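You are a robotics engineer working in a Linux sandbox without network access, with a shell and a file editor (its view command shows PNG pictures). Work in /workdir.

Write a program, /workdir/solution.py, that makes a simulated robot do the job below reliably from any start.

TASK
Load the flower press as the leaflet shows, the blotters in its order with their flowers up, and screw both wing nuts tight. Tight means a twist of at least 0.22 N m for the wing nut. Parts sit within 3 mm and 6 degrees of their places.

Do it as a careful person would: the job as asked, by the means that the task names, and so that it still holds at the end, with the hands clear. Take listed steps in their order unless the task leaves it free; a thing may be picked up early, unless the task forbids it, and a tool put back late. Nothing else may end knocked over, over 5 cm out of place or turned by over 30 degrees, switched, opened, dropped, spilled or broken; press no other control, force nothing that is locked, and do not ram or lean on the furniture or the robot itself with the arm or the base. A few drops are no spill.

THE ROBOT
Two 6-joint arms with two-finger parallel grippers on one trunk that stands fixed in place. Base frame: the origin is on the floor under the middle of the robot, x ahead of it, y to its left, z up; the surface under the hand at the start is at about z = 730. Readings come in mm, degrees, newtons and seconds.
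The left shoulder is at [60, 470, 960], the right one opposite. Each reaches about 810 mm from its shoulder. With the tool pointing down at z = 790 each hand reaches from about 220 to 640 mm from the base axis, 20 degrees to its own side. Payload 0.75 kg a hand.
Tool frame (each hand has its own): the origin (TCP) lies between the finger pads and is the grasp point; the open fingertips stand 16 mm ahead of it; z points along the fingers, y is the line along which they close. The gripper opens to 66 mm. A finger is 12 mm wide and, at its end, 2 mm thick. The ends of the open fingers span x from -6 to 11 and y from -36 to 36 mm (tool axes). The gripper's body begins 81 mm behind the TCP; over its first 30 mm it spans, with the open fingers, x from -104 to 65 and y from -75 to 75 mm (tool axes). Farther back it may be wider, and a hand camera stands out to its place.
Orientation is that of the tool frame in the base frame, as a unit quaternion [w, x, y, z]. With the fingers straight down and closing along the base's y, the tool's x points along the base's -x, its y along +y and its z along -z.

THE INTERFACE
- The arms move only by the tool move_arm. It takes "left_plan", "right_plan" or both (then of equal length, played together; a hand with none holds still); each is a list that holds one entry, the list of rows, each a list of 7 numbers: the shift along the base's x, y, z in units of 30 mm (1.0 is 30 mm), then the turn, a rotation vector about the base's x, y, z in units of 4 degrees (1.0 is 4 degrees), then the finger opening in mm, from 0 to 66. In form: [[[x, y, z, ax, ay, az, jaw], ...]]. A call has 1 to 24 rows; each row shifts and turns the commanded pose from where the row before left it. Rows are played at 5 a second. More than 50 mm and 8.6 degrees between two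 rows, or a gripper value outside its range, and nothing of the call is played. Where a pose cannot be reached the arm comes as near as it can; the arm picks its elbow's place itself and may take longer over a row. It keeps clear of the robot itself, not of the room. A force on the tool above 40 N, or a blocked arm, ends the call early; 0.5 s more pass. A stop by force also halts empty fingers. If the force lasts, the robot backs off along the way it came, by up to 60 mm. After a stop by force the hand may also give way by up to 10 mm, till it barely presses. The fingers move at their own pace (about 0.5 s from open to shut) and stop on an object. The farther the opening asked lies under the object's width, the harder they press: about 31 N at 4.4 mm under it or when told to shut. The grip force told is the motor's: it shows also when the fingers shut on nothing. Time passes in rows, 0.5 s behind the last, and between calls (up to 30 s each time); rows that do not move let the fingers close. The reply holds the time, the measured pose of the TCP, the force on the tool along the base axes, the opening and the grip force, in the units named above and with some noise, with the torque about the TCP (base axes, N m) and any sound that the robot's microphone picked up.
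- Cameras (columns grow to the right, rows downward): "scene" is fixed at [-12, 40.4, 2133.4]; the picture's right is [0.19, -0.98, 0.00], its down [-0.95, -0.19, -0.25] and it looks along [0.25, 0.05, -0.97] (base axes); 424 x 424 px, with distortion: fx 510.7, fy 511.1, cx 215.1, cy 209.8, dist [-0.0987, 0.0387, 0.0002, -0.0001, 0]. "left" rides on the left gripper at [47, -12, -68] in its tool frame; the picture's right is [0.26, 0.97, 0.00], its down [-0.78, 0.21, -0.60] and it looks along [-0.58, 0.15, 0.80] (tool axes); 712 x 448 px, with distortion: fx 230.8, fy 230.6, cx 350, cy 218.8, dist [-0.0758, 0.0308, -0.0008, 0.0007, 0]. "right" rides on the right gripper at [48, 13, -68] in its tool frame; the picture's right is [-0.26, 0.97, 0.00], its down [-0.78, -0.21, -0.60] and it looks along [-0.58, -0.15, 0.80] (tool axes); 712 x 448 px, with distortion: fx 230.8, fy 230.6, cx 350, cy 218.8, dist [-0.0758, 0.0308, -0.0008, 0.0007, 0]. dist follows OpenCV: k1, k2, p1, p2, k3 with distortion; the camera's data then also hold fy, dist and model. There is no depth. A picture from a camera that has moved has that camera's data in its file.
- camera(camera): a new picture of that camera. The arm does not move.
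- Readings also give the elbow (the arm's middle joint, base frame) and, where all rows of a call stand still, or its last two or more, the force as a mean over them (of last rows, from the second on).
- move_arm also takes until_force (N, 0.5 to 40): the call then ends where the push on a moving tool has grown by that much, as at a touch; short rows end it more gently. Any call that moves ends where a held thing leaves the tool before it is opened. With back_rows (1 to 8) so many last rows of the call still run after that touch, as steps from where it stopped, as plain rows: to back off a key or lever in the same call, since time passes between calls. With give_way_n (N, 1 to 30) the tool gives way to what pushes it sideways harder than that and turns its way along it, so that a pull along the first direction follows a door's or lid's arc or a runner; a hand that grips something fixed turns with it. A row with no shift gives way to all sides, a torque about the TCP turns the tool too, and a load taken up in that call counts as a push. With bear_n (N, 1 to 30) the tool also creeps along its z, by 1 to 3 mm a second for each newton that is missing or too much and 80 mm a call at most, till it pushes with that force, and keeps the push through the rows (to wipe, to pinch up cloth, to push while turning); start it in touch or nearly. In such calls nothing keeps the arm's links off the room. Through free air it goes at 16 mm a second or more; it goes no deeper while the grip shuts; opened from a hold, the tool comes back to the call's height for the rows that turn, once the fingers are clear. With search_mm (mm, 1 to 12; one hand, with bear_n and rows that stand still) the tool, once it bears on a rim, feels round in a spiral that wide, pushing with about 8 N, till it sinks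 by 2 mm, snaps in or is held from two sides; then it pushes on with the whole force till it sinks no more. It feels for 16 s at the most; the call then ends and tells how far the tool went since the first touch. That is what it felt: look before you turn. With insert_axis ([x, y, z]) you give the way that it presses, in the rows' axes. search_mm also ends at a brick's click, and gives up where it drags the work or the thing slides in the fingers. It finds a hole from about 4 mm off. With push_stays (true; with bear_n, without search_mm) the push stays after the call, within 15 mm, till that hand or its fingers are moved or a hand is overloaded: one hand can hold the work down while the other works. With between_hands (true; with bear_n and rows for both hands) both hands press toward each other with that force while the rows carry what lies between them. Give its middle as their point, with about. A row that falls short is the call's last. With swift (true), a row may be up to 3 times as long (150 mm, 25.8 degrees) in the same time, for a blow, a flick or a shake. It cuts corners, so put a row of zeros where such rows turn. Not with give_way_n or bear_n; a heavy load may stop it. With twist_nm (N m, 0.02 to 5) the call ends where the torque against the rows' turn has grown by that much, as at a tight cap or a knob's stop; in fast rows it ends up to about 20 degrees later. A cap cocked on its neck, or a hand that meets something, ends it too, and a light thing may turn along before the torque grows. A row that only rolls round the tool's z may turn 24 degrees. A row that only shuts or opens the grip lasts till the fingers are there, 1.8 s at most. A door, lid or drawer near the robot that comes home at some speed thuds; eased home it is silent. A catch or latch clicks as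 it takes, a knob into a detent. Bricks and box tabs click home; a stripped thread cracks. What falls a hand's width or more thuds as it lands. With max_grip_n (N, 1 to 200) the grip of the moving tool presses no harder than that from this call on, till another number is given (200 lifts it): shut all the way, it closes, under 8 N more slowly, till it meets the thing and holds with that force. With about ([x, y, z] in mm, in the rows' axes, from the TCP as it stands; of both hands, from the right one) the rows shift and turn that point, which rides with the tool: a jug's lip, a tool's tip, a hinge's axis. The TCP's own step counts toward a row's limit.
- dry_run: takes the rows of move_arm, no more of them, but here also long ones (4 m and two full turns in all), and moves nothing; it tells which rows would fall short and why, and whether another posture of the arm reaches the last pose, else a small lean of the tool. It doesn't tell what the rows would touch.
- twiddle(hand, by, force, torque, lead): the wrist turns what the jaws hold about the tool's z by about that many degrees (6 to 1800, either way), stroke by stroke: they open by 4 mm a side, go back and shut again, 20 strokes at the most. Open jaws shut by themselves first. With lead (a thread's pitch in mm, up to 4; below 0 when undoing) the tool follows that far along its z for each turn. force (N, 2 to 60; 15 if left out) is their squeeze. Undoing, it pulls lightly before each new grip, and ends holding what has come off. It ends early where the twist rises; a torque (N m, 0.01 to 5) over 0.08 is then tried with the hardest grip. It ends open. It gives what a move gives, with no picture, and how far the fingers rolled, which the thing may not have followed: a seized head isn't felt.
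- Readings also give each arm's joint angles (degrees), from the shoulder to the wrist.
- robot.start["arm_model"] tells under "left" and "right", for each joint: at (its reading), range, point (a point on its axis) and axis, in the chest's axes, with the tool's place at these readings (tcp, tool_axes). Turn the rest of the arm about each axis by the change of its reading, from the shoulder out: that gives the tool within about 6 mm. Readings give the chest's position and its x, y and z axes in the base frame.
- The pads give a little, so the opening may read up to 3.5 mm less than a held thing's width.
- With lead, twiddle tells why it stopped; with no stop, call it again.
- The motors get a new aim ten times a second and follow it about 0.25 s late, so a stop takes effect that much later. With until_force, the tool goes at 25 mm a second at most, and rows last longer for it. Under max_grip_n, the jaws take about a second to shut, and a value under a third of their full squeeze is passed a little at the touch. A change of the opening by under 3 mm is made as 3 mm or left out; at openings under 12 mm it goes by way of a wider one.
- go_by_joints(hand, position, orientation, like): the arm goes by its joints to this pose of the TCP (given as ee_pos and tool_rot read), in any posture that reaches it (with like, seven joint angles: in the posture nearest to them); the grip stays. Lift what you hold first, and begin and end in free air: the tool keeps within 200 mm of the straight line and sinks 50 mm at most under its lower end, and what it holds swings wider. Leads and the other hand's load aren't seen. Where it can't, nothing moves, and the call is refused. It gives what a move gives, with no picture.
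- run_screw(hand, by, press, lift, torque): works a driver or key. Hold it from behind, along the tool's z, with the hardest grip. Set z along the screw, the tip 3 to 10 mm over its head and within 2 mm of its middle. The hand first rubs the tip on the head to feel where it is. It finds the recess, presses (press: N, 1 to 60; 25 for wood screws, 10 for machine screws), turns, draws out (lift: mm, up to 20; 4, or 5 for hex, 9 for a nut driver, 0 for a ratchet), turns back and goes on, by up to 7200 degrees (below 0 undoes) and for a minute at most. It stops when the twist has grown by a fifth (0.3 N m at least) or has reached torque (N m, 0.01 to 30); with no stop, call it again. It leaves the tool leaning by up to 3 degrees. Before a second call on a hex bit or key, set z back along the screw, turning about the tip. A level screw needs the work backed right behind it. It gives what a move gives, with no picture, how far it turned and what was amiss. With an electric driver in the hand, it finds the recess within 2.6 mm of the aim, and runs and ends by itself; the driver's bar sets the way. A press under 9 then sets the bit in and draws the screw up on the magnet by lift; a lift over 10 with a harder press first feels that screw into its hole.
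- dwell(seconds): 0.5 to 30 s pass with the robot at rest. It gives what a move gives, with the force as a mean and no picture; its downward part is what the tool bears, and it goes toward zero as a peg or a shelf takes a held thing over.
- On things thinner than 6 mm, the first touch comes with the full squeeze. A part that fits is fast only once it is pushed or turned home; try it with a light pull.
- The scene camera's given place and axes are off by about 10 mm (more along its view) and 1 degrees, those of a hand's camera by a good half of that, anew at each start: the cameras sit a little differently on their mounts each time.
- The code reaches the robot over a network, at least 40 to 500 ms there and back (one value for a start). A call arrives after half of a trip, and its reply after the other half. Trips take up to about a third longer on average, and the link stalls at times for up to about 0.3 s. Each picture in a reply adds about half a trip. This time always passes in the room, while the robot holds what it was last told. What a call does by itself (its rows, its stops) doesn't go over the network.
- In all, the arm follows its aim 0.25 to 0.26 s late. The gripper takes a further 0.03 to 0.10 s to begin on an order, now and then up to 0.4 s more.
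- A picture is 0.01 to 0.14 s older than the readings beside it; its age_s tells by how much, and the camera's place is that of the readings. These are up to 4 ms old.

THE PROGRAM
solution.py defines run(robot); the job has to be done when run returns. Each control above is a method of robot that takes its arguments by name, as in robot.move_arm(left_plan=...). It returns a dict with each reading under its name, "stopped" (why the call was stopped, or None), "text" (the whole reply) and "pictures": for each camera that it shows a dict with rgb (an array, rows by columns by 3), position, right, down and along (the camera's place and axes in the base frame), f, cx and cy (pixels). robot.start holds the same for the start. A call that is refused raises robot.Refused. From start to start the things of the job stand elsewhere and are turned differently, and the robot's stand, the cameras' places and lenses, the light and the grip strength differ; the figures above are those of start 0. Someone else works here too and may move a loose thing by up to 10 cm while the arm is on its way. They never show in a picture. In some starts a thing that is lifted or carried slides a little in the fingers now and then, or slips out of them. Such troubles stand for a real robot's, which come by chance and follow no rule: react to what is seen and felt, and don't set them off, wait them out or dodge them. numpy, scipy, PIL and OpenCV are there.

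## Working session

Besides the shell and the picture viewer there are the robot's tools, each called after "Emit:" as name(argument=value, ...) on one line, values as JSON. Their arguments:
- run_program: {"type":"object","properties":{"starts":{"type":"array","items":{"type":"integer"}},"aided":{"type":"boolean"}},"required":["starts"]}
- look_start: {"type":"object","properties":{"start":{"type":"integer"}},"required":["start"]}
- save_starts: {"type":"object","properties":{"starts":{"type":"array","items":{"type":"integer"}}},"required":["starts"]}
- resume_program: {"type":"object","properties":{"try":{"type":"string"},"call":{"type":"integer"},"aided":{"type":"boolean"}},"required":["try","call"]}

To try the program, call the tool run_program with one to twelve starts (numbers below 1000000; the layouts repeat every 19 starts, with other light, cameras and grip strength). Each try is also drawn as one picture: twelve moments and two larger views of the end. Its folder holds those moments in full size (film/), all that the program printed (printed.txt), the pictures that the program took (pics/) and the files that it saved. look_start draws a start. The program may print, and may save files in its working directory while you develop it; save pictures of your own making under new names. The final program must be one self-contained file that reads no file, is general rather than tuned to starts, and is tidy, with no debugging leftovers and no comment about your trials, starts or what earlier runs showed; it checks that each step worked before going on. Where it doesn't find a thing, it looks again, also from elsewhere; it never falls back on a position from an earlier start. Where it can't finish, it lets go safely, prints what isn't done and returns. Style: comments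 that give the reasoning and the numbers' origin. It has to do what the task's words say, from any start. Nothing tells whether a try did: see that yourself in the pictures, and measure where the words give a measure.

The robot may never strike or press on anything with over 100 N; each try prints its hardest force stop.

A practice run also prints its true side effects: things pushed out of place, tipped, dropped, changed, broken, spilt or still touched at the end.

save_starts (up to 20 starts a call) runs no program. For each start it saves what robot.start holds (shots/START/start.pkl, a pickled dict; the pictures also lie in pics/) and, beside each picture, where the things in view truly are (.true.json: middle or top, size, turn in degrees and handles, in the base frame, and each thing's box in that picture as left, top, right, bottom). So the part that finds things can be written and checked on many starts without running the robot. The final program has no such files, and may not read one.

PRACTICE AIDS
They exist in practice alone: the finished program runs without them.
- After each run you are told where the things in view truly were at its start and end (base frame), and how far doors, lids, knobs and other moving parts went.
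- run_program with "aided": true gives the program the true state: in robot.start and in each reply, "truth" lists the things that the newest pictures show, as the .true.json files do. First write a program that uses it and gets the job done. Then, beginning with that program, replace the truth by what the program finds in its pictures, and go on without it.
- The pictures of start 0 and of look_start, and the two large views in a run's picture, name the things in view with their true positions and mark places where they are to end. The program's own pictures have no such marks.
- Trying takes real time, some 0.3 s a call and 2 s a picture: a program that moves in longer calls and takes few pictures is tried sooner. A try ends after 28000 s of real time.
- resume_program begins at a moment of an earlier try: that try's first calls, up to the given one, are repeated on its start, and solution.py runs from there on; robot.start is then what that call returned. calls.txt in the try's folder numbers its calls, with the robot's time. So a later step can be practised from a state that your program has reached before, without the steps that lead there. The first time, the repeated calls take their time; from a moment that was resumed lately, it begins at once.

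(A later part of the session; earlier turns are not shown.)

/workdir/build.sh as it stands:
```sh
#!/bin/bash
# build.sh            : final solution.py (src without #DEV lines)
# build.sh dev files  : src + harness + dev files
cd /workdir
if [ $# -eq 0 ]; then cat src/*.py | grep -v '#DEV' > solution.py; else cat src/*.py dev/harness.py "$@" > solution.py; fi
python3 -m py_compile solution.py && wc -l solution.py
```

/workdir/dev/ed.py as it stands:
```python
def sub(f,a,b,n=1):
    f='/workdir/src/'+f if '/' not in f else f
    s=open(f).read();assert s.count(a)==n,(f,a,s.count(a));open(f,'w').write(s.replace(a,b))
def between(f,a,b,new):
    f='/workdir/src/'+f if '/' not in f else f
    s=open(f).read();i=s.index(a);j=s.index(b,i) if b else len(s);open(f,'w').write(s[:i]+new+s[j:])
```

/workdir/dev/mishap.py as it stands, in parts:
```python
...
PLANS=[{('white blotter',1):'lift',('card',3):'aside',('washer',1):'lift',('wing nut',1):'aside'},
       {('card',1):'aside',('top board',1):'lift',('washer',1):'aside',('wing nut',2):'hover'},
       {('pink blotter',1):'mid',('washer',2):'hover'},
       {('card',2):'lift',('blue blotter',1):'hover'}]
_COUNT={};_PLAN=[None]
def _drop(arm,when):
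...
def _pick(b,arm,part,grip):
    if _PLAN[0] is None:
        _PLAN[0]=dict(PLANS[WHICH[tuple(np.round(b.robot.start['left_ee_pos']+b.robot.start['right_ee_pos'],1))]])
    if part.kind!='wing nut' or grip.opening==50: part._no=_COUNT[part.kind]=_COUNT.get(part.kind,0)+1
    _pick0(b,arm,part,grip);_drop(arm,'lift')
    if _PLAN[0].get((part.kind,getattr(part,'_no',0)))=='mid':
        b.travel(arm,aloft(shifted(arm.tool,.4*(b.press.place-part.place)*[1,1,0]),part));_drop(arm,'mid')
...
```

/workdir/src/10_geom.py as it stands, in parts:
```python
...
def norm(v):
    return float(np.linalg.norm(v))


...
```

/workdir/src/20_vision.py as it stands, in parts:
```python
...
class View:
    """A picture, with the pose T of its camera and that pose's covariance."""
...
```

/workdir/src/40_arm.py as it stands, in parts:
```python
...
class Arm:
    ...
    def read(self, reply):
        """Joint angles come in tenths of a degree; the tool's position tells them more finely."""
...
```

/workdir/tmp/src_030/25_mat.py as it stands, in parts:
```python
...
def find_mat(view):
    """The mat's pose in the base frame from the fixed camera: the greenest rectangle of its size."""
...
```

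```bash
cd /workdir; python3 - <<'E'
exec(open('dev/ed.py').read())
sub('/workdir/dev/mishap.py',"""        _PLAN[0]=dict(PLANS[WHICH[tuple(np.round(b.robot.start['left_ee_pos']+b.robot.start['right_ee_pos'],1))]])
""","""        m=find_mat(View(b.robot.start['pictures']['scene']))[:2,3]+[20,0]
        _PLAN[0]=dict(PLANS[WHICH[min(WHICH,key=lambda k:norm(m-k))]])
""")
sub('/workdir/dev/mishap.py',"_COUNT={};","WHICH={(450,30):0,(500,80):1,(450,130):2,(400,130):3}\n_COUNT={};")
E
./build.sh dev/main.py dev/mishap.py; cp -r src tmp/src_031
```

```text
2410 solution.py
```

Emit:
run_program(starts=[69,87,55,56])

```text
start 69: the program ran to its end; ended at 835 s after 485 calls; force stops 0; side effects: none; picture: runs/032_start69/film.png
truly, at the start (base frame, mm): corrugated card middle [306.0, 310.0, 751.0], turned -90.0 degrees; white blotter middle [389.0, -250.0, 751.0], turned -90.0 degrees; corrugated card middle [472.0, 310.0, 751.0], turned -90.0 degrees; pink blotter middle [555.0, -250.0, 751.0], turned -90.0 degrees; corrugated card middle [306.0, -250.0, 751.0], turned -90.0 degrees; blue blotter middle [389.0, 310.0, 751.0], turned -90.0 degrees; corrugated card middle [555.0, 310.0, 751.0], turned -90.0 degrees; press top board middle [472.0, -250.0, 755.0], turned -90.0 degrees; washer middle [325.0, 145.0, 748.0], turned -90.0 degrees; washer middle [325.0, -85.0, 748.0], turned -90.0 degrees; wing nut middle [366.0, -104.0, 746.0], turned 70.0 degrees; wing nut middle [598.0, 12.0, 746.0], turned 91.0 degrees; press base middle [450.0, 30.0, 774.0], turned -90.0 degrees; green craft board middle [430.0, 30.0, 739.0], turned -90.0 degrees; flower press leaflet middle [733.0, 83.0, 863.0], turned -93.0 degrees
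truly, at the end (base frame, mm): corrugated card middle [455.0, 30.0, 774.0], turned -92.0 degrees; white blotter middle [456.0, 28.0, 763.0], turned -93.0 degrees; corrugated card middle [454.0, 31.0, 759.0], turned -92.0 degrees; pink blotter middle [455.0, 29.0, 770.0], turned -92.0 degrees; corrugated card middle [388.0, 25.0, 741.0], turned -92.0 degrees; blue blotter middle [456.0, 30.0, 777.0], turned -92.0 degrees; corrugated card middle [455.0, 28.0, 766.0], turned -92.0 degrees; press top board middle [472.0, -250.0, 755.0], turned -90.0 degrees; washer middle [325.0, 145.0, 748.0], turned -90.0 degrees; washer middle [325.0, -85.0, 748.0], turned -90.0 degrees; wing nut middle [365.0, -106.0, 746.0], turned 70.0 degrees; wing nut middle [598.0, 14.0, 746.0], turned 91.0 degrees; teal painting shirt middle [522.0, -729.0, 762.0], its own corners (two of the hem, then the upper outer ends) [[601.0, -725.0, 731.0], [529.0, -733.0, 731.0], [473.0, -631.0, 731.0], [577.0, -806.0, 731.0]], the middle of its top edge [438.0, -707.0, 735.0], 20% lying open
82 TROUBLE dropped on purpose / 238 TROUBLE dropped on purpose / 337 TROUBLE no card is within reach / 364 TROUBLE no card is within reach / 401 TROUBLE the fingers missed the card / 428 TROUBLE no card is within reach / 455 TROUBLE no card is within reach / 482 TROUBLE no card is within reach / Stopped because no card is within reach. Not done: laying layer 7, the / 485 END t=835 cpu=108

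start 87: the program ran to its end; ended at 957 s after 472 calls; force stops 0; side effects: none; picture: runs/032_start87/film.png
truly, at the start (base frame, mm): corrugated card middle [355.0, 360.0, 751.0], turned -90.0 degrees; white blotter middle [439.0, -200.0, 751.0], turned -90.0 degrees; corrugated card middle [521.0, 360.0, 751.0], turned -90.0 degrees; pink blotter middle [605.0, -200.0, 751.0], turned -90.0 degrees; corrugated card middle [356.0, -200.0, 751.0], turned -90.0 degrees; blue blotter middle [438.0, 360.0, 751.0], turned -90.0 degrees; corrugated card middle [604.0, 360.0, 751.0], turned -90.0 degrees; press top board middle [522.0, -200.0, 755.0], turned -90.0 degrees; washer middle [375.0, 195.0, 748.0], turned -90.0 degrees; washer middle [375.0, -35.0, 748.0], turned -90.0 degrees; wing nut middle [621.0, 50.0, 746.0], turned 21.0 degrees; wing nut middle [584.0, 190.0, 746.0], turned -43.0 degrees; press base middle [500.0, 80.0, 774.0], turned -90.0 degrees; green craft board middle [480.0, 80.0, 739.0], turned -90.0 degrees
truly, at the end (base frame, mm): corrugated card middle [355.0, 360.0, 751.0], turned -90.0 degrees; white blotter middle [506.0, 78.0, 763.0], turned -92.0 degrees; corrugated card middle [439.0, 81.0, 741.0], turned -92.0 degrees; pink blotter middle [604.0, -200.0, 751.0], turned -90.0 degrees; corrugated card middle [353.0, -202.0, 751.0], turned -87.0 degrees; blue blotter middle [438.0, 360.0, 751.0], turned -90.0 degrees; corrugated card middle [504.0, 78.0, 759.0], turned -92.0 degrees; press top board middle [521.0, -200.0, 755.0], turned -90.0 degrees; washer middle [375.0, 195.0, 748.0], turned -90.0 degrees; washer middle [375.0, -35.0, 748.0], turned -90.0 degrees; wing nut middle [619.0, 49.0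, 746.0], turned 21.0 degrees; wing nut middle [582.0, 191.0, 746.0], turned -43.0 degrees; teal painting shirt middle [572.0, -679.0, 762.0], its own corners (two of the hem, then the upper outer ends) [[651.0, -674.0, 731.0], [579.0, -683.0, 731.0], [523.0, -581.0, 731.0], [627.0, -756.0, 731.0]], the middle of its top edge [488.0, -657.0, 735.0], 20% lying open
51 TROUBLE dropped on purpose / 96 TROUBLE the fingers missed the card / 197 TROUBLE the press isn't where it was / 247 TROUBLE the press isn't where it was / 297 TROUBLE the press isn't where it was / 349 TROUBLE the press isn't where it was / 402 TROUBLE the press isn't where it was / 453 TROUBLE the press isn't where it was / Stopped because the press isn't where it was. Not done: laying layer 3 / 472 END t=957 cpu=117

start 55: the program ran to its end; ended at 471 s after 292 calls; force stops 0; side effects: none; picture: runs/032_start55/film.png
truly, at the start (base frame, mm): corrugated card middle [306.0, 410.0, 751.0], turned -90.0 degrees; white blotter middle [389.0, -150.0, 751.0], turned -90.0 degrees; corrugated card middle [472.0, 410.0, 751.0], turned -90.0 degrees; pink blotter middle [554.0, -150.0, 751.0], turned -90.0 degrees; corrugated card middle [306.0, -150.0, 751.0], turned -90.0 degrees; blue blotter middle [389.0, 410.0, 751.0], turned -90.0 degrees; corrugated card middle [555.0, 410.0, 751.0], turned -90.0 degrees; press top board middle [472.0, -150.0, 755.0], turned -90.0 degrees; washer middle [325.0, 245.0, 748.0], turned -90.0 degrees; washer middle [325.0, 15.0, 748.0], turned -90.0 degrees; wing nut middle [488.0, -3.0, 746.0], turned 175.0 degrees; wing nut middle [361.0, 156.0, 746.0], turned 36.0 degrees; press base middle [450.0, 130.0, 774.0], turned -90.0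 degrees; green craft board middle [430.0, 130.0, 739.0], turned -90.0 degrees; flower press leaflet middle [742.0, 221.0, 863.0], turned -91.0 degrees
truly, at the end (base frame, mm): corrugated card middle [306.0, 410.0, 751.0], turned -90.0 degrees; white blotter middle [450.0, 130.0, 763.0], turned -90.0 degrees; corrugated card middle [449.0, 131.0, 759.0], turned -90.0 degrees; pink blotter middle [520.0, -39.0, 755.0], turned -87.0 degrees; corrugated card middle [306.0, -150.0, 751.0], turned -90.0 degrees; blue blotter middle [389.0, 410.0, 751.0], turned -90.0 degrees; corrugated card middle [449.0, 130.0, 766.0], turned -90.0 degrees; press top board middle [472.0, -150.0, 755.0], turned -90.0 degrees; washer middle [325.0, 245.0, 748.0], turned -90.0 degrees; washer middle [325.0, 15.0, 748.0], turned -90.0 degrees; wing nut middle [486.0, -3.0, 746.0], turned 175.0 degrees; wing nut middle [360.0, 155.0, 746.0], turned 36.0 degrees; teal painting shirt middle [522.0, -629.0, 762.0], its own corners (two of the hem, then the upper outer ends) [[601.0, -625.0, 731.0], [529.0, -633.0, 731.0], [473.0, -531.0, 731.0], [577.0, -706.0, 731.0]], the middle of its top edge [438.0, -607.0, 735.0], 20% lying open
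148 TROUBLE dropped on purpose / 181 TROUBLE no pink blotter is in sight / 208 TROUBLE no pink blotter is in sight / 235 TROUBLE no pink blotter is in sight / 262 TROUBLE no pink blotter is in sight / 289 TROUBLE no pink blotter is in sight / Stopped because no pink blotter is in sight. Not done: laying layer 4, / 292 END t=470 cpu=77

start 56: the program ran to its end; ended at 744 s after 404 calls; force stops 0; side effects: none; picture: runs/032_start56/film.png
truly, at the start (base frame, mm): corrugated card middle [256.0, 410.0, 751.0], turned -90.0 degrees; white blotter middle [339.0, -150.0, 751.0], turned -90.0 degrees; corrugated card middle [422.0, 410.0, 751.0], turned -90.0 degrees; pink blotter middle [505.0, -150.0, 751.0], turned -90.0 degrees; corrugated card middle [256.0, -150.0, 751.0], turned -90.0 degrees; blue blotter middle [339.0, 410.0, 751.0], turned -90.0 degrees; corrugated card middle [505.0, 410.0, 751.0], turned -90.0 degrees; press top board middle [422.0, -150.0, 755.0], turned -90.0 degrees; washer middle [275.0, 245.0, 748.0], turned -90.0 degrees; washer middle [275.0, 15.0, 748.0], turned -90.0 degrees; wing nut middle [204.0, 192.0, 738.0], turned 64.0 degrees; wing nut middle [511.0, 252.0, 746.0], turned 130.0 degrees; press base middle [400.0, 130.0, 774.0], turned -90.0 degrees; green craft board middle [380.0, 130.0, 739.0], turned -90.0 degrees; flower press leaflet middle [716.0, 73.0, 863.0], turned -102.0 degrees
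truly, at the end (base frame, mm): corrugated card middle [256.0, 410.0, 751.0], turned -90.0 degrees; white blotter middle [401.0, 128.0, 763.0], turned -90.0 degrees; corrugated card middle [399.0, 130.0, 759.0], turned -90.0 degrees; pink blotter middle [400.0, 129.0, 770.0], turned -89.0 degrees; corrugated card middle [401.0, 130.0, 774.0], turned -89.0 degrees; blue blotter middle [400.0, 130.0, 777.0], turned -90.0 degrees; corrugated card middle [400.0, 129.0, 766.0], turned -89.0 degrees; press top board middle [422.0, -150.0, 755.0], turned -90.0 degrees; washer middle [275.0, 245.0, 748.0], turned -90.0 degrees; washer middle [275.0, 15.0, 748.0], turned -90.0 degrees; wing nut middle [204.0, 192.0, 738.0], turned 64.0 degrees; wing nut middle [513.0, 251.0, 746.0], turned 130.0 degrees; teal painting shirt middle [472.0, -629.0, 762.0], its own corners (two of the hem, then the upper outer ends) [[551.0, -625.0, 731.0], [479.0, -633.0, 731.0], [423.0, -531.0, 731.0], [527.0, -706.0, 731.0]], the middle of its top edge [388.0, -607.0, 735.0], 20% lying open
114 TROUBLE dropped on purpose / 260 TROUBLE dropped on purpose / 293 TROUBLE no blue blotter is in sight / 320 TROUBLE no blue blotter is in sight / 347 TROUBLE no blue blotter is in sight / 374 TROUBLE no blue blotter is in sight / 401 TROUBLE no blue blotter is in sight / Stopped because no blue blotter is in sight. Not done: laying layer 6, / 404 END t=744 cpu=95
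```

```bash
cd /workdir && ls && wc -l src/* && cat build.sh && cat dev/main.py dev/mishap.py
```

```text
__pycache__
build.sh
dev
pics
runs
shots
solution.py
src
start0
tmp
   106 src/10_geom.py
   321 src/20_vision.py
    95 src/25_mat.py
    60 src/30_chain.py
    97 src/35_calib.py
   285 src/40_arm.py
    74 src/45_room.py
   225 src/50_parts.py
    92 src/52_overview.py
    57 src/55_leaflet.py
   278 src/60_bench.py
   162 src/70_stack.py
   217 src/72_nuts.py
    75 src/74_press.py
   117 src/76_screw.py
    32 src/90_run.py
  2293 total
#!/bin/bash
# build.sh            : final solution.py (src without #DEV lines)
# build.sh dev files  : src + harness + dev files
cd /workdir
if [ $# -eq 0 ]; then cat src/*.py | grep -v '#DEV' > solution.py; else cat src/*.py dev/harness.py "$@" > solution.py; fi
python3 -m py_compile solution.py && wc -l solution.py


# ======== dev runner
import sys as _sys, copy as _copy, os as _os
_KEPT=[]
_vinit=View.__init__
def _vi(s,picture):
    _vinit(s,picture);s.n=picture.get('n',0);s.cam=picture.get('cam')
View.__init__=_vi
def keep(name,views,*bodies):
    _KEPT.append((_OUT[1].n,name,[(v.n,v.T.copy(),[(bodies.index(o) if any(o is b for b in bodies) else None,n,t) for o,n,t in v.screens]) for v in views],
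                  [(type(b).__name__,getattr(b,'kind',None),b.T.copy(),getattr(b,'in_hand',None) is not None) for b in bodies]))
_persist=Bench.persist
_STEP=[0]
def _p(bench,step,*details):
    R=_OUT[1];note('=====',_STEP[0],step.__name__,details,'t=%.0f'%R.t)
    out=_persist(bench,step,*details);_STEP[0]+=1
    ov=bench.overview;light=Overview.__new__(Overview);light.elbow_room=ov.elbow_room.astype(np.float16);bench.overview=light
    if step is read_order: bench._order=out
    bench._next=_STEP[0];bench._n=R.n
    dump_state(bench,'s%02d.pkl'%_STEP[0]);bench.overview=ov
    return out
Bench.persist=_p
_run=run
def _resumed(robot,fn):
    bench=load_state(fn,robot);robot.n=bench._n;_STEP[0]=bench._next
    try:
        for step in plan_steps(bench._order)[bench._next-1:globals().get('LAST_STEP')]: bench.persist(*step[1:])
    except Trouble as t: print('Stopped because',t)
    if 'afterwards' in globals(): afterwards(bench)
    bench.free_hands()
    for arm in bench.arms: bench.park(arm)
def run(robot):
    robot=Proxy(robot);_OUT[:]=[open('out.txt','w'),robot];so=_sys.stdout;_sys.stdout=_OUT[0];t0=_tm.process_time()
    try:
        if 'RESUME' in globals(): _resumed(robot,RESUME)
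        else: _run(robot)
    except Exception: _tb.print_exc(file=_OUT[0])
    note('END t=%.0f cpu=%.0f'%(robot.t,_tm.process_time()-t0))
    robot.save();_pk.dump(_KEPT,open('kept.pkl','wb'));_sys.stdout=so;_OUT[0].close()
    L=open('out.txt').read().split('\n')
    print(' / '.join(l[:70] for l in L if 'TROUBLE' in l or l.startswith('Stopped') or 'Error' in l or ' END ' in l)[:500])


# ======== practice mishaps: let go of the held part at chosen moments
PLANS=[{('white blotter',1):'lift',('card',3):'aside',('washer',1):'lift',('wing nut',1):'aside'},
       {('card',1):'aside',('top board',1):'lift',('washer',1):'aside',('wing nut',2):'hover'},
       {('pink blotter',1):'mid',('washer',2):'hover'},
       {('card',2):'lift',('blue blotter',1):'hover'}]
WHICH={(450,30):0,(500,80):1,(450,130):2,(400,130):3}
_COUNT={};_PLAN=[None]
def _drop(arm,when):
    part=arm.held
    if part is None or _PLAN[0].get((part.kind,getattr(part,'_no',0)))!=when: return
    del _PLAN[0][part.kind,part._no];note('MISHAP',part.kind,when,(arm.tool@part.in_hand)[:3,3])
    arm.send([[0,0,0,0,0,0,min(66,arm.opening+5)]]);arm.send([[0,0,0,0,0,0,0]]);arm.adrift=True;arm.command=arm.chain.forward(arm.q)[0];arm.restate();arm.adrift=True
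    raise Trouble('dropped on purpose')
_pick0=Bench.pick
def _pick(b,arm,part,grip):
    if _PLAN[0] is None:
        m=find_mat(View(b.robot.start['pictures']['scene']))[:2,3]+[20,0]
        _PLAN[0]=dict(PLANS[WHICH[min(WHICH,key=lambda k:norm(m-k))]])
    if part.kind!='wing nut' or grip.opening==50: part._no=_COUNT[part.kind]=_COUNT.get(part.kind,0)+1
    _pick0(b,arm,part,grip);_drop(arm,'lift')
    if _PLAN[0].get((part.kind,getattr(part,'_no',0)))=='mid':
        b.travel(arm,aloft(shifted(arm.tool,.4*(b.press.place-part.place)*[1,1,0]),part));_drop(arm,'mid')
Bench.pick=_pick
_sp0=Bench.see_press
def _sp(b,view,glimpse=False):
    _sp0(b,view,glimpse)
    for arm in b.arms: _drop(arm,'aside')
Bench.see_press=_sp
_th0=Bench.thread
def _th(b,arm,*a):
    _drop(arm,'hover');_th0(b,arm,*a)
Bench.thread=_th
```

```bash
cd /workdir && cat src/70_stack.py src/90_run.py
```

```text
# ---------------------------------------------------------------- stacking the sheets and the washers

def read_order(bench):
    """The blotters' order, from the leaflet."""
    left, right = bench.arms
    for arm, eye in ((left, (-20, 110, 280)), (right, (-20, -60, 280)), (left, (20, 20, 250)), (right, (20, -150, 250))):
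        T = reading_pose(arm, np.array(eye, float))
        if arm.reaches(T):
            bench.work_with(arm)
            bench.travel(arm, T)
            view = arm.look()
            order = read_leaflet(view)
            note("leaflet", arm.hand, order, view.dbg[:3]) #DEV
            if order:
                return order
    raise Trouble("the leaflet can't be read")


def sheet_seat(press, sheet):
    """The sheet's pose on the bolts at any height, lying the way round that it does."""
    flip = 0 if sheet.T[:3, 1] @ press.T[:3, 1] > 0 else 180
    return lambda height: press.T @ pose(rot(EZ * flip), height * EZ)


def plan_sheet(bench, sheet, obstacles):
    """The arm and the grip that reach both the sheet and the press.

    The grip is across the sheet near one end, from where the camera sees both holes. For a far press it lies
    nearer the end and the hand leans back; close to the robot's platform the hand tilts away from that.
    """
    seat, options = sheet_seat(bench.press, sheet), []
    squeeze = 31 if sheet.kind == "top board" else 15  # card mustn't buckle
    for arm in bench.arms:
        end = np.sign(sheet.T[:3, 1] @ (arm.shoulder - bench.press.place))
        for offset, lean, tilt in product((55, 66, 78), range(0, 43, 3), (0, 3, -3, 6, -6, 9, -9)):
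            depth = min(sheet.thick / 2 + 3.5, 7) + 0.2 * abs(tilt)
            T = grasp(np.array([0, end * offset, sheet.thick / 2]), end * EY, depth, lean, tilt)
            cost = lean + 0.3 * offset + 4 * abs(tilt) + 0.05 * norm(sheet.place - arm.shoulder)
            options.append((cost, arm, Grip(T, OPEN, 2 * SHEET_HALF[0], squeeze)))
    for _, arm, grip in sorted(options, key=lambda option: option[0]):
        T = grip.on(sheet)
        if (has_room(arm, T, OPEN, obstacles) and arm.reaches(T, MAX_STRETCH - 5)
                and has_room(arm, seat(bench.press.top) @ grip.T, OPEN, bench.press.bolts())
                and arm.reaches(seat(BOLT_TOP) @ grip.T, MAX_STRETCH - 5)):
            return arm, grip
    return None


def carry_to_bolts(bench, arm, seat):
    """Stop short of the press to see where it is, since the load will hide it, and go on to just over the bolts."""
    part = arm.held
    aside = -(85 if isinstance(part, Sheet) else 45) * bench.press.T[:3, 0]
    bench.travel(arm, aloft(shifted(seat(BOLT_TOP) @ inv(part.in_hand), aside), part))
    bench.see_press(bench.see_held(arm))
    arm.move(*(seat(BOLT_TOP + height) @ inv(part.in_hand) for height in (20, 7)), speed=25)
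    bench.see_held(arm)


def take_loose(bench, kind, goal, plan):
    """Pick up the loose part of a kind that is nearest its goal and within reach.

    plan(bench, part, obstacles) gives the arm and the grip. If a nut lies so close that it leaves no room,
    the fingers pass nearer to it: at worst they push it aside.
    """
    parts = sorted((part for part in bench.loose if part.kind == kind), key=lambda part: norm(part.place - goal))
    for nut_size, part in product((18, 11, 4), parts):
        found = plan(bench, part, bench.obstacles(part, nut_size))
        if found:
            arm, grip = found
            note("take", kind, arm.hand, part.place, grip.T[:3, 3], grip.T[:3, 2], nut_size) #DEV
            bench.pick(arm, part, grip)
            bench.loose.remove(part)
            return arm, part
    raise Trouble(f"no {kind} is within reach" if parts else f"no {kind} is in sight")


def slide_on_sheet(bench, arm):
    """Thread the held sheet on, take it down to the stack and let go."""
    sheet, press = arm.held, bench.press
    seat = sheet_seat(press, sheet)

    def lower(height, speed):
        # The fingertips stand out below the sheet; they pass beside the stack, but would land on the base.
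        arm.move(tips_over(seat(height) @ inv(sheet.in_hand), arm.opening, BASE_TOP + 0.7), speed=speed)

    carry_to_bolts(bench, arm, seat)
    bench.thread(arm, seat, (0.7, 0.7, 2.5, 0.7, 1, 0.45), lambda: lower(BOLT_TOP - 9, 6))
    bench.layers.append(sheet)
    press.top += sheet.thick
    lower(press.top - sheet.thick, 8)
    bench.see_held(arm)
    note("  bottom", sheet.place[2] - press.top + sheet.thick) #DEV
    bench.release(arm)


def kind_on_top(press, view):
    top = shifted(press.T, press.top * EZ)
    if view.shows(apply(top, box_corners((22, 44), 0, 0)), press).all():
        return sheet_kind(lambda points: view.sample(view.project(apply(top, points))))
    return None


def load_sheet(bench, kind, level):
    """Put a sheet of this kind on the stack, as its layer number level."""
    press, views = bench.press, bench.overview.views
    if len(bench.layers) == level:
        arm, _ = take_loose(bench, kind, press.place, plan_sheet)
        slide_on_sheet(bench, arm)
        views = [arm.look()]
    note("  on top", [kind_on_top(press, view) for view in views], sheet_kind.dbg) #DEV
    if kind not in (kind_on_top(press, view) for view in views):
        raise Trouble(f"the {kind} isn't on top of the stack")


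def plan_washer(bench, washer, obstacles, end):
    """The arm, the grip across the washer's bar, and the washer's turn on the bolt."""
    press, options = bench.press, []
    turns = (0, 180, -25, 25, 155, 205) if washer.place[2] > BAR_TOP / 2 else range(0, 360, 30)
    for arm, turn, lean, tilt in product(bench.arms, turns, range(0, 41, 4), (0, 4, -4, 8, -8)):
        T = grasp(Washer.THICK / 2 * EZ, rot(EZ * turn) @ EY, 4, lean, tilt)
        inward = arm.shoulder - washer.place
        cost = lean + 3 * abs(tilt) + 0.2 * norm(inward) + 0.1 * angle_between(washer.T[:3, :3] @ T[:3, 0], inward)
        cost += 0.2 * norm(arm.shoulder - press.bolt(end)) + 0.4 * abs(wrap(turn, 180))
        options.append((cost, arm, Grip(T, 36, 2 * Washer.RADIUS)))
    for _, arm, grip in sorted(options, key=lambda option: option[0]):
        turn = heading(arm.shoulder - press.bolt(end)) - heading(grip.T[:3, 0])  # the camera towards the shoulder
        T = pose(rot(EZ * turn), press.bolt(end)) @ grip.T
        if (has_room(arm, grip.on(washer), grip.opening, obstacles)
                and has_room(arm, T, grip.opening, [press.stack()]) and arm.reaches(T, MAX_STRETCH - 5)):
            washer.turn = turn
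            return arm, grip
    return None


def load_washer(bench, end):
    """Put a washer over the bolt at one end. It is let go there: it would jam if the hand led it down."""
    press, views = bench.press, bench.overview.views

    def seat(height):
        return pose(rot(EZ * washer.turn), press.bolt(end, height))

    def push_on():
        if washer.height_over_bolts() > -3:
            arm.dip(washer.height_over_bolts() + 4.5)

    if end not in bench.washers:
        arm, washer = take_loose(bench, "washer", press.bolt(end), partial(plan_washer, end=end))
        carry_to_bolts(bench, arm, seat)
        bench.thread(arm, seat, (0.6, 0.6, 3, 2, 2, 3), push_on)
        bench.washers.add(end)
        bench.release(arm)
        views = [arm.look()]
    seated = Washer(pose(np.eye(3), press.bolt(end, press.top)))
    seated.see(views)
    note("  washer", seated.place - press.bolt(end, press.top), seated.seen, seated.expected) #DEV
    keep("washer", views, seated) #DEV
    if seated.share < 0.4 or norm(seated.place - press.bolt(end, press.top)) > 3:
        if len(bench.washers) + sum(part.kind == "washer" for part in bench.loose) > 2:
            bench.washers.remove(end)
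        raise Trouble("the washer isn't on the top board")


# ---------------------------------------------------------------- the job

def plan_steps(blotters):
    """The leaflet's steps: (what it gets done, function, its details)."""
    kinds = [kind for blotter in blotters for kind in ("card", blotter)] + ["card", "top board"]
    steps = [(f"laying layer {level + 1}, the {kind}", load_sheet, kind, level) for level, kind in enumerate(kinds)]
    steps += [(f"putting on the {side} washer", load_washer, end) for side, end in zip(HANDS, ENDS)]
    steps += [("looking for the wing nuts", Bench.survey, 0)]
    steps += [(f"setting on wing nut {count}", start_nut, count) for count in (1, 2)]
    # Both are run down before either is tightened, so that the top board stays level.
    steps += [(f"running the {side} nut down", screw_down, end, False) for side, end in zip(HANDS, ENDS)]
    steps += [(f"tightening the {side} nut", screw_down, end, True) for side, end in zip(HANDS[::-1], ENDS[::-1])]
    return steps + [("sliding the press back", slide_back)]


def run(robot):
    to_do, bench = [("reading the leaflet and all that it shows",)], None
    try:
        bench = Bench(robot)
        to_do = plan_steps(bench.persist(read_order))
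        while to_do:
            bench.persist(*to_do[0][1:])
            to_do.pop(0)
    except (Trouble, robot.Refused) as trouble:
        print(f"Stopped because {trouble}. Not done: {'; '.join(step[0] for step in to_do)}.")
    if bench:
        try:
            bench.free_hands()
            for arm in bench.arms:
                bench.park(arm)
        except (Trouble, robot.Refused) as trouble:
            print(f"The hands may not be clear: {trouble}.")
```

```bash
cd /workdir && cat src/60_bench.py src/52_overview.py
```

```text
# ---------------------------------------------------------------- getting about, looking round, taking hold

ATTEMPTS = 6


class Bench:
    """The two arms, and what is known of the things before them."""

    def __init__(self, robot):
        self.robot = robot
        mat = find_mat(View(robot.start["pictures"]["scene"]))
        if mat is None:
            raise Trouble("the mat isn't in sight")
        self.arms = [Arm(robot, hand, inv(mat)) for hand in HANDS]
        self.press = self.overview = None
        self.press_home = None  # the press's pose at the start
        self.loose = []  # the sheets and washers that still lie about
        self.nut_places = []
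        self.layers, self.washers, self.nuts = [], set(), {}  # what is on the bolts, the last two by the press's end

    # ---- getting about

    def travel(self, arm, goal, jaw=None):
        """Go up, over everything on the mat, and straight down to a pose in free air."""
        start, end = aloft(arm.tool, arm.held), aloft(goal, arm.held)
        path = arm.line(arm.q, start) if start[2, 3] > arm.tool[2, 3] + 3 else [arm.q]
        if arm.adrift:
            arm.follow(path)
            arm.restate()
            path = [arm.q]
        for bow in range(0, 121, 30):
            over = arm.swing(path[-1], arm.joints_for(end), bow)
            if all(lowest(T, arm.held) > SAFE_Z - 8 and before_leaflet(T, OPEN) for T in map(arm.tool_at, over[::2])):
                break
        down = arm.line(over[-1], goal) if end[2, 3] > goal[2, 3] else []
        arm.follow(path[1:] + over + down, jaw)

    def park(self, arm):
        """Up and out to its own end of the mat, clear of the other arm."""
        goal = pose(rot(EZ * -90 * arm.side) @ DOWN, [-40, arm.side * 420, 210])
        if norm(goal[:3, 3] - arm.tool[:3, 3]) > 40:
            self.travel(arm, goal)

    def work_with(self, arm):
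        for other in self.arms:
            if other is not arm:
                self.park(other)

    # ---- looking round

    def survey_poses(self, arm, attempt):
        """Viewpoints over this arm's half of the mat; each attempt has its own, as glare and shade may hide a thing."""
        aside = min(attempt, 1) * 35 * rot(EZ * 120 * attempt) @ EY
        spots = ((-110, 200, 330, 0), (80, 200, 300, 0), (0, 280, 260, -90), (-110, 50, 270, -90))
        poses = [arm.viewpoint(aside + [x, y * arm.side, 0], distance, yaw * arm.side) for x, y, distance, yaw in spots]
        return [T for T in poses if T is not None]

    def survey(self, attempt):
        """Look over the whole mat. The first time, the same pictures calibrate the arms."""
        views = []
        for arm in sorted(self.arms, key=lambda arm: arm.side * arm.tool[1, 3]):  # the one nearer the middle first
            self.work_with(arm)
            pictures = []
            for T in self.survey_poses(arm, attempt):
                self.travel(arm, T, OPEN)
                pictures.append(arm.still_snapshot())
            if arm.calibrated:
                views += [arm.look(picture) for picture in pictures]
                continue
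            views += arm.calibrate(pictures + [self.robot.start["pictures"][arm.hand]])
            for other in self.arms:
                if not other.calibrated:
                    other.base = arm.base
        self.take_stock(views)

    def take_stock(self, views):
        press = Overview(views).press(self.press)
        if press is None:
            raise Trouble("the press isn't in sight")
        if self.press is None:
            self.press_home = press.T
        else:
            press.top = self.press.top
        self.press = press
        for view in views:
            for corners in [press.stack()] + (press.bolts(self.nuts) if self.nuts else []):
                view.add_screen(corners, press)
        overview = self.overview = Overview(views)
        clear = ~covers(press.T, BASE_HALF + 3, overview.points)
        sheets = overview.sheets(clear)
        for sheet in sheets:
            clear &= ~covers(sheet.T, SHEET_HALF + 4, overview.points)
        self.loose = sheets + overview.washers(clear)
        self.nut_places = overview.brass(clear)
        note("stock", press.place[:2], [(p.kind[:2], *p.place.round().astype(int).tolist()) for p in self.loose], np.round(self.nut_places).tolist()) #DEV
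        keep("survey", views, press, *self.loose) #DEV

    def look(self, arm):
        view = arm.look()
        if self.press.top > BASE_TOP:
            view.add_screen(self.press.stack())
        return view

    def see_press(self, view, glimpse=False):
        """Fit the press anew. In a glimpse from close by, too little of it may show for that."""
        before = self.press.T
        self.press.see([view])
        note("  press", self.press.place[:2], "%.1f" % heading(self.press.T[:3, 0]), self.press.seen, self.press.expected, view.locked) #DEV
        keep("press", [view], self.press) #DEV
        if self.press.seen < (15 if glimpse else 10) or self.press.share < 0.5:
            self.press.T = before
            if not glimpse:
                raise Trouble("the press isn't where it was")

    def see_part(self, arm, part, glimpse=False):
        """Fit a loose part anew. In a glimpse from close by, the fingers and their shade may hide it."""
        view, before = self.look(arm), part.T
        part.see([view])
        note("  part", part.place, part.T[2, :2], part.seen, part.expected, view.locked) #DEV
        keep("part", [view], part) #DEV
        if part.expected < 20 or part.share < 0.5:
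            part.T = before
            if part.expected >= 20 and not glimpse:
                raise Trouble(f"the {part.kind} isn't where it was")

    def see_held(self, arm, glimpse=False):
        """Measure how the held part sits. Between the pads it can slide and pivot, at times a good way.

        A glimpse counts only if the part shows well, and can't fail: the robot itself reports a part that drops.
        """
        view = self.look(arm)
        part, tool, fits = arm.held, arm.tool, []
        to_part = lever(part.place - tool[:3, 3]) @ both_axes(tool)
        for scale, reaches in ((1, (4, 3, 2)), (2, (14, 8, 4, 2)), (4, (30, 20, 14, 8, 4, 2))):
            part.T = tool @ part.in_hand
            refit([view], part, reaches, scale ** 2 * to_part @ spread([2, 0.6, 1], [1, 3, 0.7]) @ to_part.T)
            fits.append((part.share - 0.03 * scale, part.T))
            if part.share > 0.85:
                break
        share, T = max(fits, key=lambda found: found[0])
        part.T = T if share > (0.6 if glimpse else 0.35) else tool @ part.in_hand
        note("  held", gap(inv(tool) @ T, part.in_hand), "%.2f" % share, len(fits), part.expected, view.locked) #DEV
        keep("held", [view], part) #DEV
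        if part.T is not T and not glimpse:
            raise Trouble(f"the {part.kind} isn't in the fingers as it was")
        part.in_hand = inv(tool) @ part.T
        return view

    def obstacles(self, but=None, nut_size=18):
        nuts = [place + box_corners((nut_size, nut_size), -7, 13) for place in self.nut_places[:2 - len(self.nuts)]
                if but is None or norm((place - but.place)[:2]) > 20]
        return self.press.solids(self.nuts) + [part.corners() for part in self.loose if part is not but] + nuts

    # ---- taking hold and letting go

    def pick(self, arm, part, grip):
        """Take a part, looking at it again and again on the way down, and lift it."""
        self.work_with(arm)
        self.travel(arm, aloft(grip.on(part)), grip.opening)
        arm.restate()
        for height in (22, 0):
            self.see_part(arm, part)
            goal = shifted(grip.on(part), height * EZ)
            arm.move(goal, speed=25 if height else 12)
            arm.settle(goal, (1.5, 1.5, 3 if height else 1.5, 1.2, 1.2, 2))
        if goal[2, 3] > (part.T @ grip.T)[2, 3] + 1:  # it lies so low that the fingertips have to touch the floor
            arm.dip(arm.tool[2, 3] - goal[2, 3] + 2.5)
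        self.see_part(arm, part, glimpse=True)
        note("  at grip", gap(inv(part.T) @ arm.tool, inv(part.T) @ grip.on(part))) #DEV
        arm.grip(0, grip.squeeze)
        note("  opening", arm.opening) #DEV
        if not grip.width - 4 < arm.opening < grip.width + 3:
            arm.grip(grip.opening)
            raise Trouble(f"the fingers missed the {part.kind}")
        # The fingers have drawn it into their middle.
        arm.held, part.origin, part.grip = part, part.T, grip
        part.in_hand = inv(arm.tool) @ part.T
        part.in_hand[1, 3] -= (inv(arm.tool) @ grip.on(part))[1, 3]
        arm.move(shifted(arm.tool, 12 * EZ), aloft(arm.tool, part), speed=25)
        self.see_held(arm, glimpse=True)

    def release(self, arm):
        """Open, back off along the fingers and rise."""
        arm.grip(arm.held.grip.opening)
        part, arm.held = arm.held, None
        part.in_hand = None
        back = shifted(arm.tool, 6 * EZ - 20 * arm.tool[:3, 2])
        arm.move(back, speed=12)
        arm.move(aloft(arm.tool))

    def set_down(self, arm, place):
        """Put the held part down in a pose, pressing it on lightly so that it doesn't fall."""
        part = arm.held
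        self.travel(arm, shifted(place @ inv(part.in_hand), 15 * EZ))
        self.see_held(arm, glimpse=True)
        goal = tips_over(place @ inv(part.in_hand), arm.opening, floor_at(place[:3, 3]))
        arm.settle(arm.above(goal, 4), (2, 2, 1.5, 2, 2, 4))
        arm.dip(arm.tool[2, 3] - goal[2, 3] + 1.5)
        keep("down", [self.look(arm)], part) #DEV
        self.release(arm)

    def thread(self, arm, seat, tolerance, push_on):
        """Bring the held part's holes over the bolts; seat(height) is its pose there.

        There is a millimetre of play, and moves land as far off. So the hand hovers,
        corrects, and dips; if the part then sits on the bolts' ends, it rises and tries again, a little
        to either side along the fingers' width, which the camera tells least well.
        """
        part = arm.held

        def hover(nudge):
            goal = seat(BOLT_TOP - 0.7) @ inv(part.in_hand)
            goal = shifted(goal, nudge * unit(goal[:3, 0] * [1, 1, 0]))
            arm.settle(arm.above(goal, 5), tolerance, seat(BOLT_TOP)[:3, 3], 12, dipping=True)

        for nudge in (0, 0, 0.8, -0.8, 0, 1.6, -1.6, 0):
            hover(nudge)
            self.see_held(arm)
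            hover(nudge)
            part.T = arm.tool @ part.in_hand
            note("  hover", (apply(part.T, part.holes) - apply(seat(BOLT_TOP), part.holes)).ravel()) #DEV
            for _ in range(2):
                arm.dip(part.height_over_bolts() + 3)
                self.see_held(arm)
                note("  down", (apply(part.T, part.holes) - apply(seat(BOLT_TOP), part.holes)).ravel()) #DEV
                if part.height_over_bolts() < 1:
                    break
            if part.height_over_bolts() < -1:
                push_on()
                self.see_held(arm)
                note("  pushed", (apply(part.T, part.holes) - apply(seat(BOLT_TOP), part.holes)).ravel()) #DEV
                if part.height_over_bolts() < -part.sure_depth:
                    part.threaded = True
                    return
            arm.dip(min(part.height_over_bolts(), 0) - 5)
            self.see_press(self.see_held(arm), glimpse=True)
        raise Trouble(f"the {part.kind} doesn't go over the bolts")

    def free_hands(self):
        """Put back what a hand still holds, unless it is on the bolts already, and rise."""
        for arm in self.arms:
            if arm.held:
                arm.grip(arm.jaw)
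                if arm.opening > 3 and not arm.held.threaded:
                    try:
                        self.set_down(arm, arm.held.origin)
                    except Trouble as trouble:
                        print(f"Putting a part back: {trouble}.")
            if arm.held:
                self.release(arm)
            elif arm.jaw < 10:
                arm.grip(50)
            self.travel(arm, aloft(arm.tool))

    def persist(self, step, *details):
        """Try a step till it works; after a mishap, free the hands and look at everything afresh."""
        for attempt in range(ATTEMPTS):
            try:
                if attempt or self.press is None:
                    self.free_hands()
                    self.survey(attempt)
                return step(self, *details)
            except Trouble as trouble:
                note("TROUBLE", trouble) #DEV
                if attempt == ATTEMPTS - 1:
                    raise


class Grip:
    """A way to take a part: the tool's pose in its frame, how wide to open, what to expect, and how hard to press."""

    def __init__(self, T, opening, width, squeeze=31):
        self.T, self.opening, self.width, self.squeeze = T, opening, width, squeeze

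    def on(self, part):
        return tips_over(part.T @ self.T, self.opening, floor_at(part.place, 5))


# ---------------------------------------------------------------- finding the parts

class Overview:
    """The mat and its surroundings from above at a millimetre a pixel, each spot from the view that shows it best."""

    HALF = MAT_HALF + [70, 60]

    def __init__(self, views):
        self.views = views
        self.points = level_grid(self.HALF, 1, LOW_THINGS)
        coarse = self.points[::4, ::4]
        quality = [np.full(coarse.shape[:2], 1e-9)]
        for view in views:
            sight = view.eye - coarse
            free = cv2.erode(np.uint8(view.shows(coarse)), np.ones((3, 3)))
            quality.append(free * sight[..., 2] / np.linalg.norm(sight, axis=-1) ** 3)
        source = np.argmax(quality, 0).repeat(4, 0).repeat(4, 1)[:len(self.points), :self.points.shape[1]]
        self.rgb = np.zeros(self.points.shape, np.float32)
        for number, view in enumerate(views, 1):
            self.rgb[source == number] = view.sample(view.project(self.points[source == number]))
        on_mat = (abs(self.points[..., :2]) < MAT_HALF - 7).all(-1)
        self.things = (greenness(self.rgb) < 0.12) & (self.rgb.max(-1) > 45) & on_mat
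        # Taken: not seen to be bare mat. Flecks of paint don't count.
        self.taken = cv2.morphologyEx(np.uint8((greenness(self.rgb) < 0.12) & on_mat), cv2.MORPH_OPEN, np.ones((6, 6)))
        self.elbow_room = cv2.distanceTransform(np.uint8(on_mat & (self.taken == 0)), cv2.DIST_L2, 5)

    def at(self, image, points):
        index = np.clip(np.round(points[..., :2] + self.HALF), 0, 2 * self.HALF).astype(int)
        return image[index[..., 0], index[..., 1]]

    def patches(self, mask, thinnest):
        """The patches of a mask without their thin parts, each as its points."""
        filled = np.uint8(mask)
        for contour in cv2.findContours(filled, cv2.RETR_LIST, cv2.CHAIN_APPROX_SIMPLE)[0]:
            if cv2.contourArea(contour) < 300:  # bolt holes and print
                cv2.fillPoly(filled, [contour], 1)
        kernel = cv2.getStructuringElement(cv2.MORPH_ELLIPSE, (thinnest, thinnest))
        count, labels = cv2.connectedComponents(cv2.morphologyEx(filled, cv2.MORPH_OPEN, kernel))
        return [self.points[labels == label] for label in range(1, count)]

    def press(self, known):
        """The best fit at its known place or at a patch as large as the base; a stack makes its patch larger."""
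        guesses = [Press(moved(T, np.r_[shift, 0, 0, 0])) for T, size in map(rectangle, self.patches(self.things, 61))
                   if (size > 2 * BASE_HALF - 15).all() for shift in (np.zeros(3), *(12 * ring(6)))]
        guesses += [Press(known.T)] if known else []
        for press in guesses:
            press.see(self.views, (10, 8, 4, 2))
        return max((press for press in guesses if press.share > 0.4), key=lambda press: press.seen, default=None)

    def sheets(self, clear):
        found = []
        for T, size in map(rectangle, self.patches(self.things & clear, 37)):
            kind = sheet_kind(lambda points: self.at(self.rgb, apply(T, points)))
            if kind and (abs(size - 2 * SHEET_HALF - 5) < [12, 16]).all():  # a thick one's sides add to it
                sheet = Sheet(kind, shifted(T, LOW_THINGS * EZ))
                views = [view for view in self.views if view.shows(sheet.place)]
                refit(views, sheet, (8, 6, 4, 2), own_axes(T, spread([4, 4, 6], [3, 3, 3])))
                found.append(sheet)
        return found

    def washers(self, clear):
        found = []
        steel = (greenness(self.rgb) < 0.12) & (blueness(self.rgb) > 0.75)
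        for T, size in map(rectangle, self.patches(steel & clear, 13)):
            if (abs(size - 2 * Washer.RADIUS) < 7).all():
                # Its bar sticks out at both sides.
                rim = self.at(self.things, T[:3, 3] + 14 * ring(36)[:, None] + ring(36)[:, None] * [[0], [1], [2]])
                yaw = heading(rim.sum(1) @ ring(36)[np.arange(36) * 2 % 36]) / 2 - 90 if rim.any() else 0
                options = [Washer(pose(rot(EZ * yaw), [*T[:2, 3], z])) for z in (BAR_TOP, floor_at(T[:3, 3]))]
                for washer in options:
                    washer.see(self.views)
                found.append(max(options, key=lambda washer: washer.seen))
        return [washer for washer in found if washer.share > 0.4]

    def brass(self, clear):
        """Places that may hold a nut, the likeliest first."""
        weight = np.clip(0.55 - blueness(self.rgb), 0, 0.2) * (self.rgb[..., 0] > self.rgb[..., 1])
        weight = (weight + 0.08 * is_glint(self.rgb)) * (self.rgb.max(-1) > 25) * clear
        # A nut stands out from what is round it; grain and sunlight on the table reach farther.
        weight = cv2.GaussianBlur(weight, (0, 0), 6) - 1.5 * cv2.GaussianBlur(weight, (0, 0), 18)
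        peaks = (weight == cv2.dilate(weight, np.ones((37, 37)))) & (weight > 0.008)
        places = self.points[peaks][np.argsort(-weight[peaks])][:5]
        note('   brass',-np.sort(-weight[peaks])[:5]*100) #DEV
        return [np.r_[place[:2], floor_at(place) + 7] for place in places]


def rectangle(points):
    """The rectangle round some points: its pose on the mat, y along the long side, and (width, length)."""
    middle, size, angle = cv2.minAreaRect(np.float32(points[:, :2]))
    return pose(rot(EZ * wrap(angle + 90 * (size[0] > size[1]), 180)), [*middle, 0]), np.sort(size)
```

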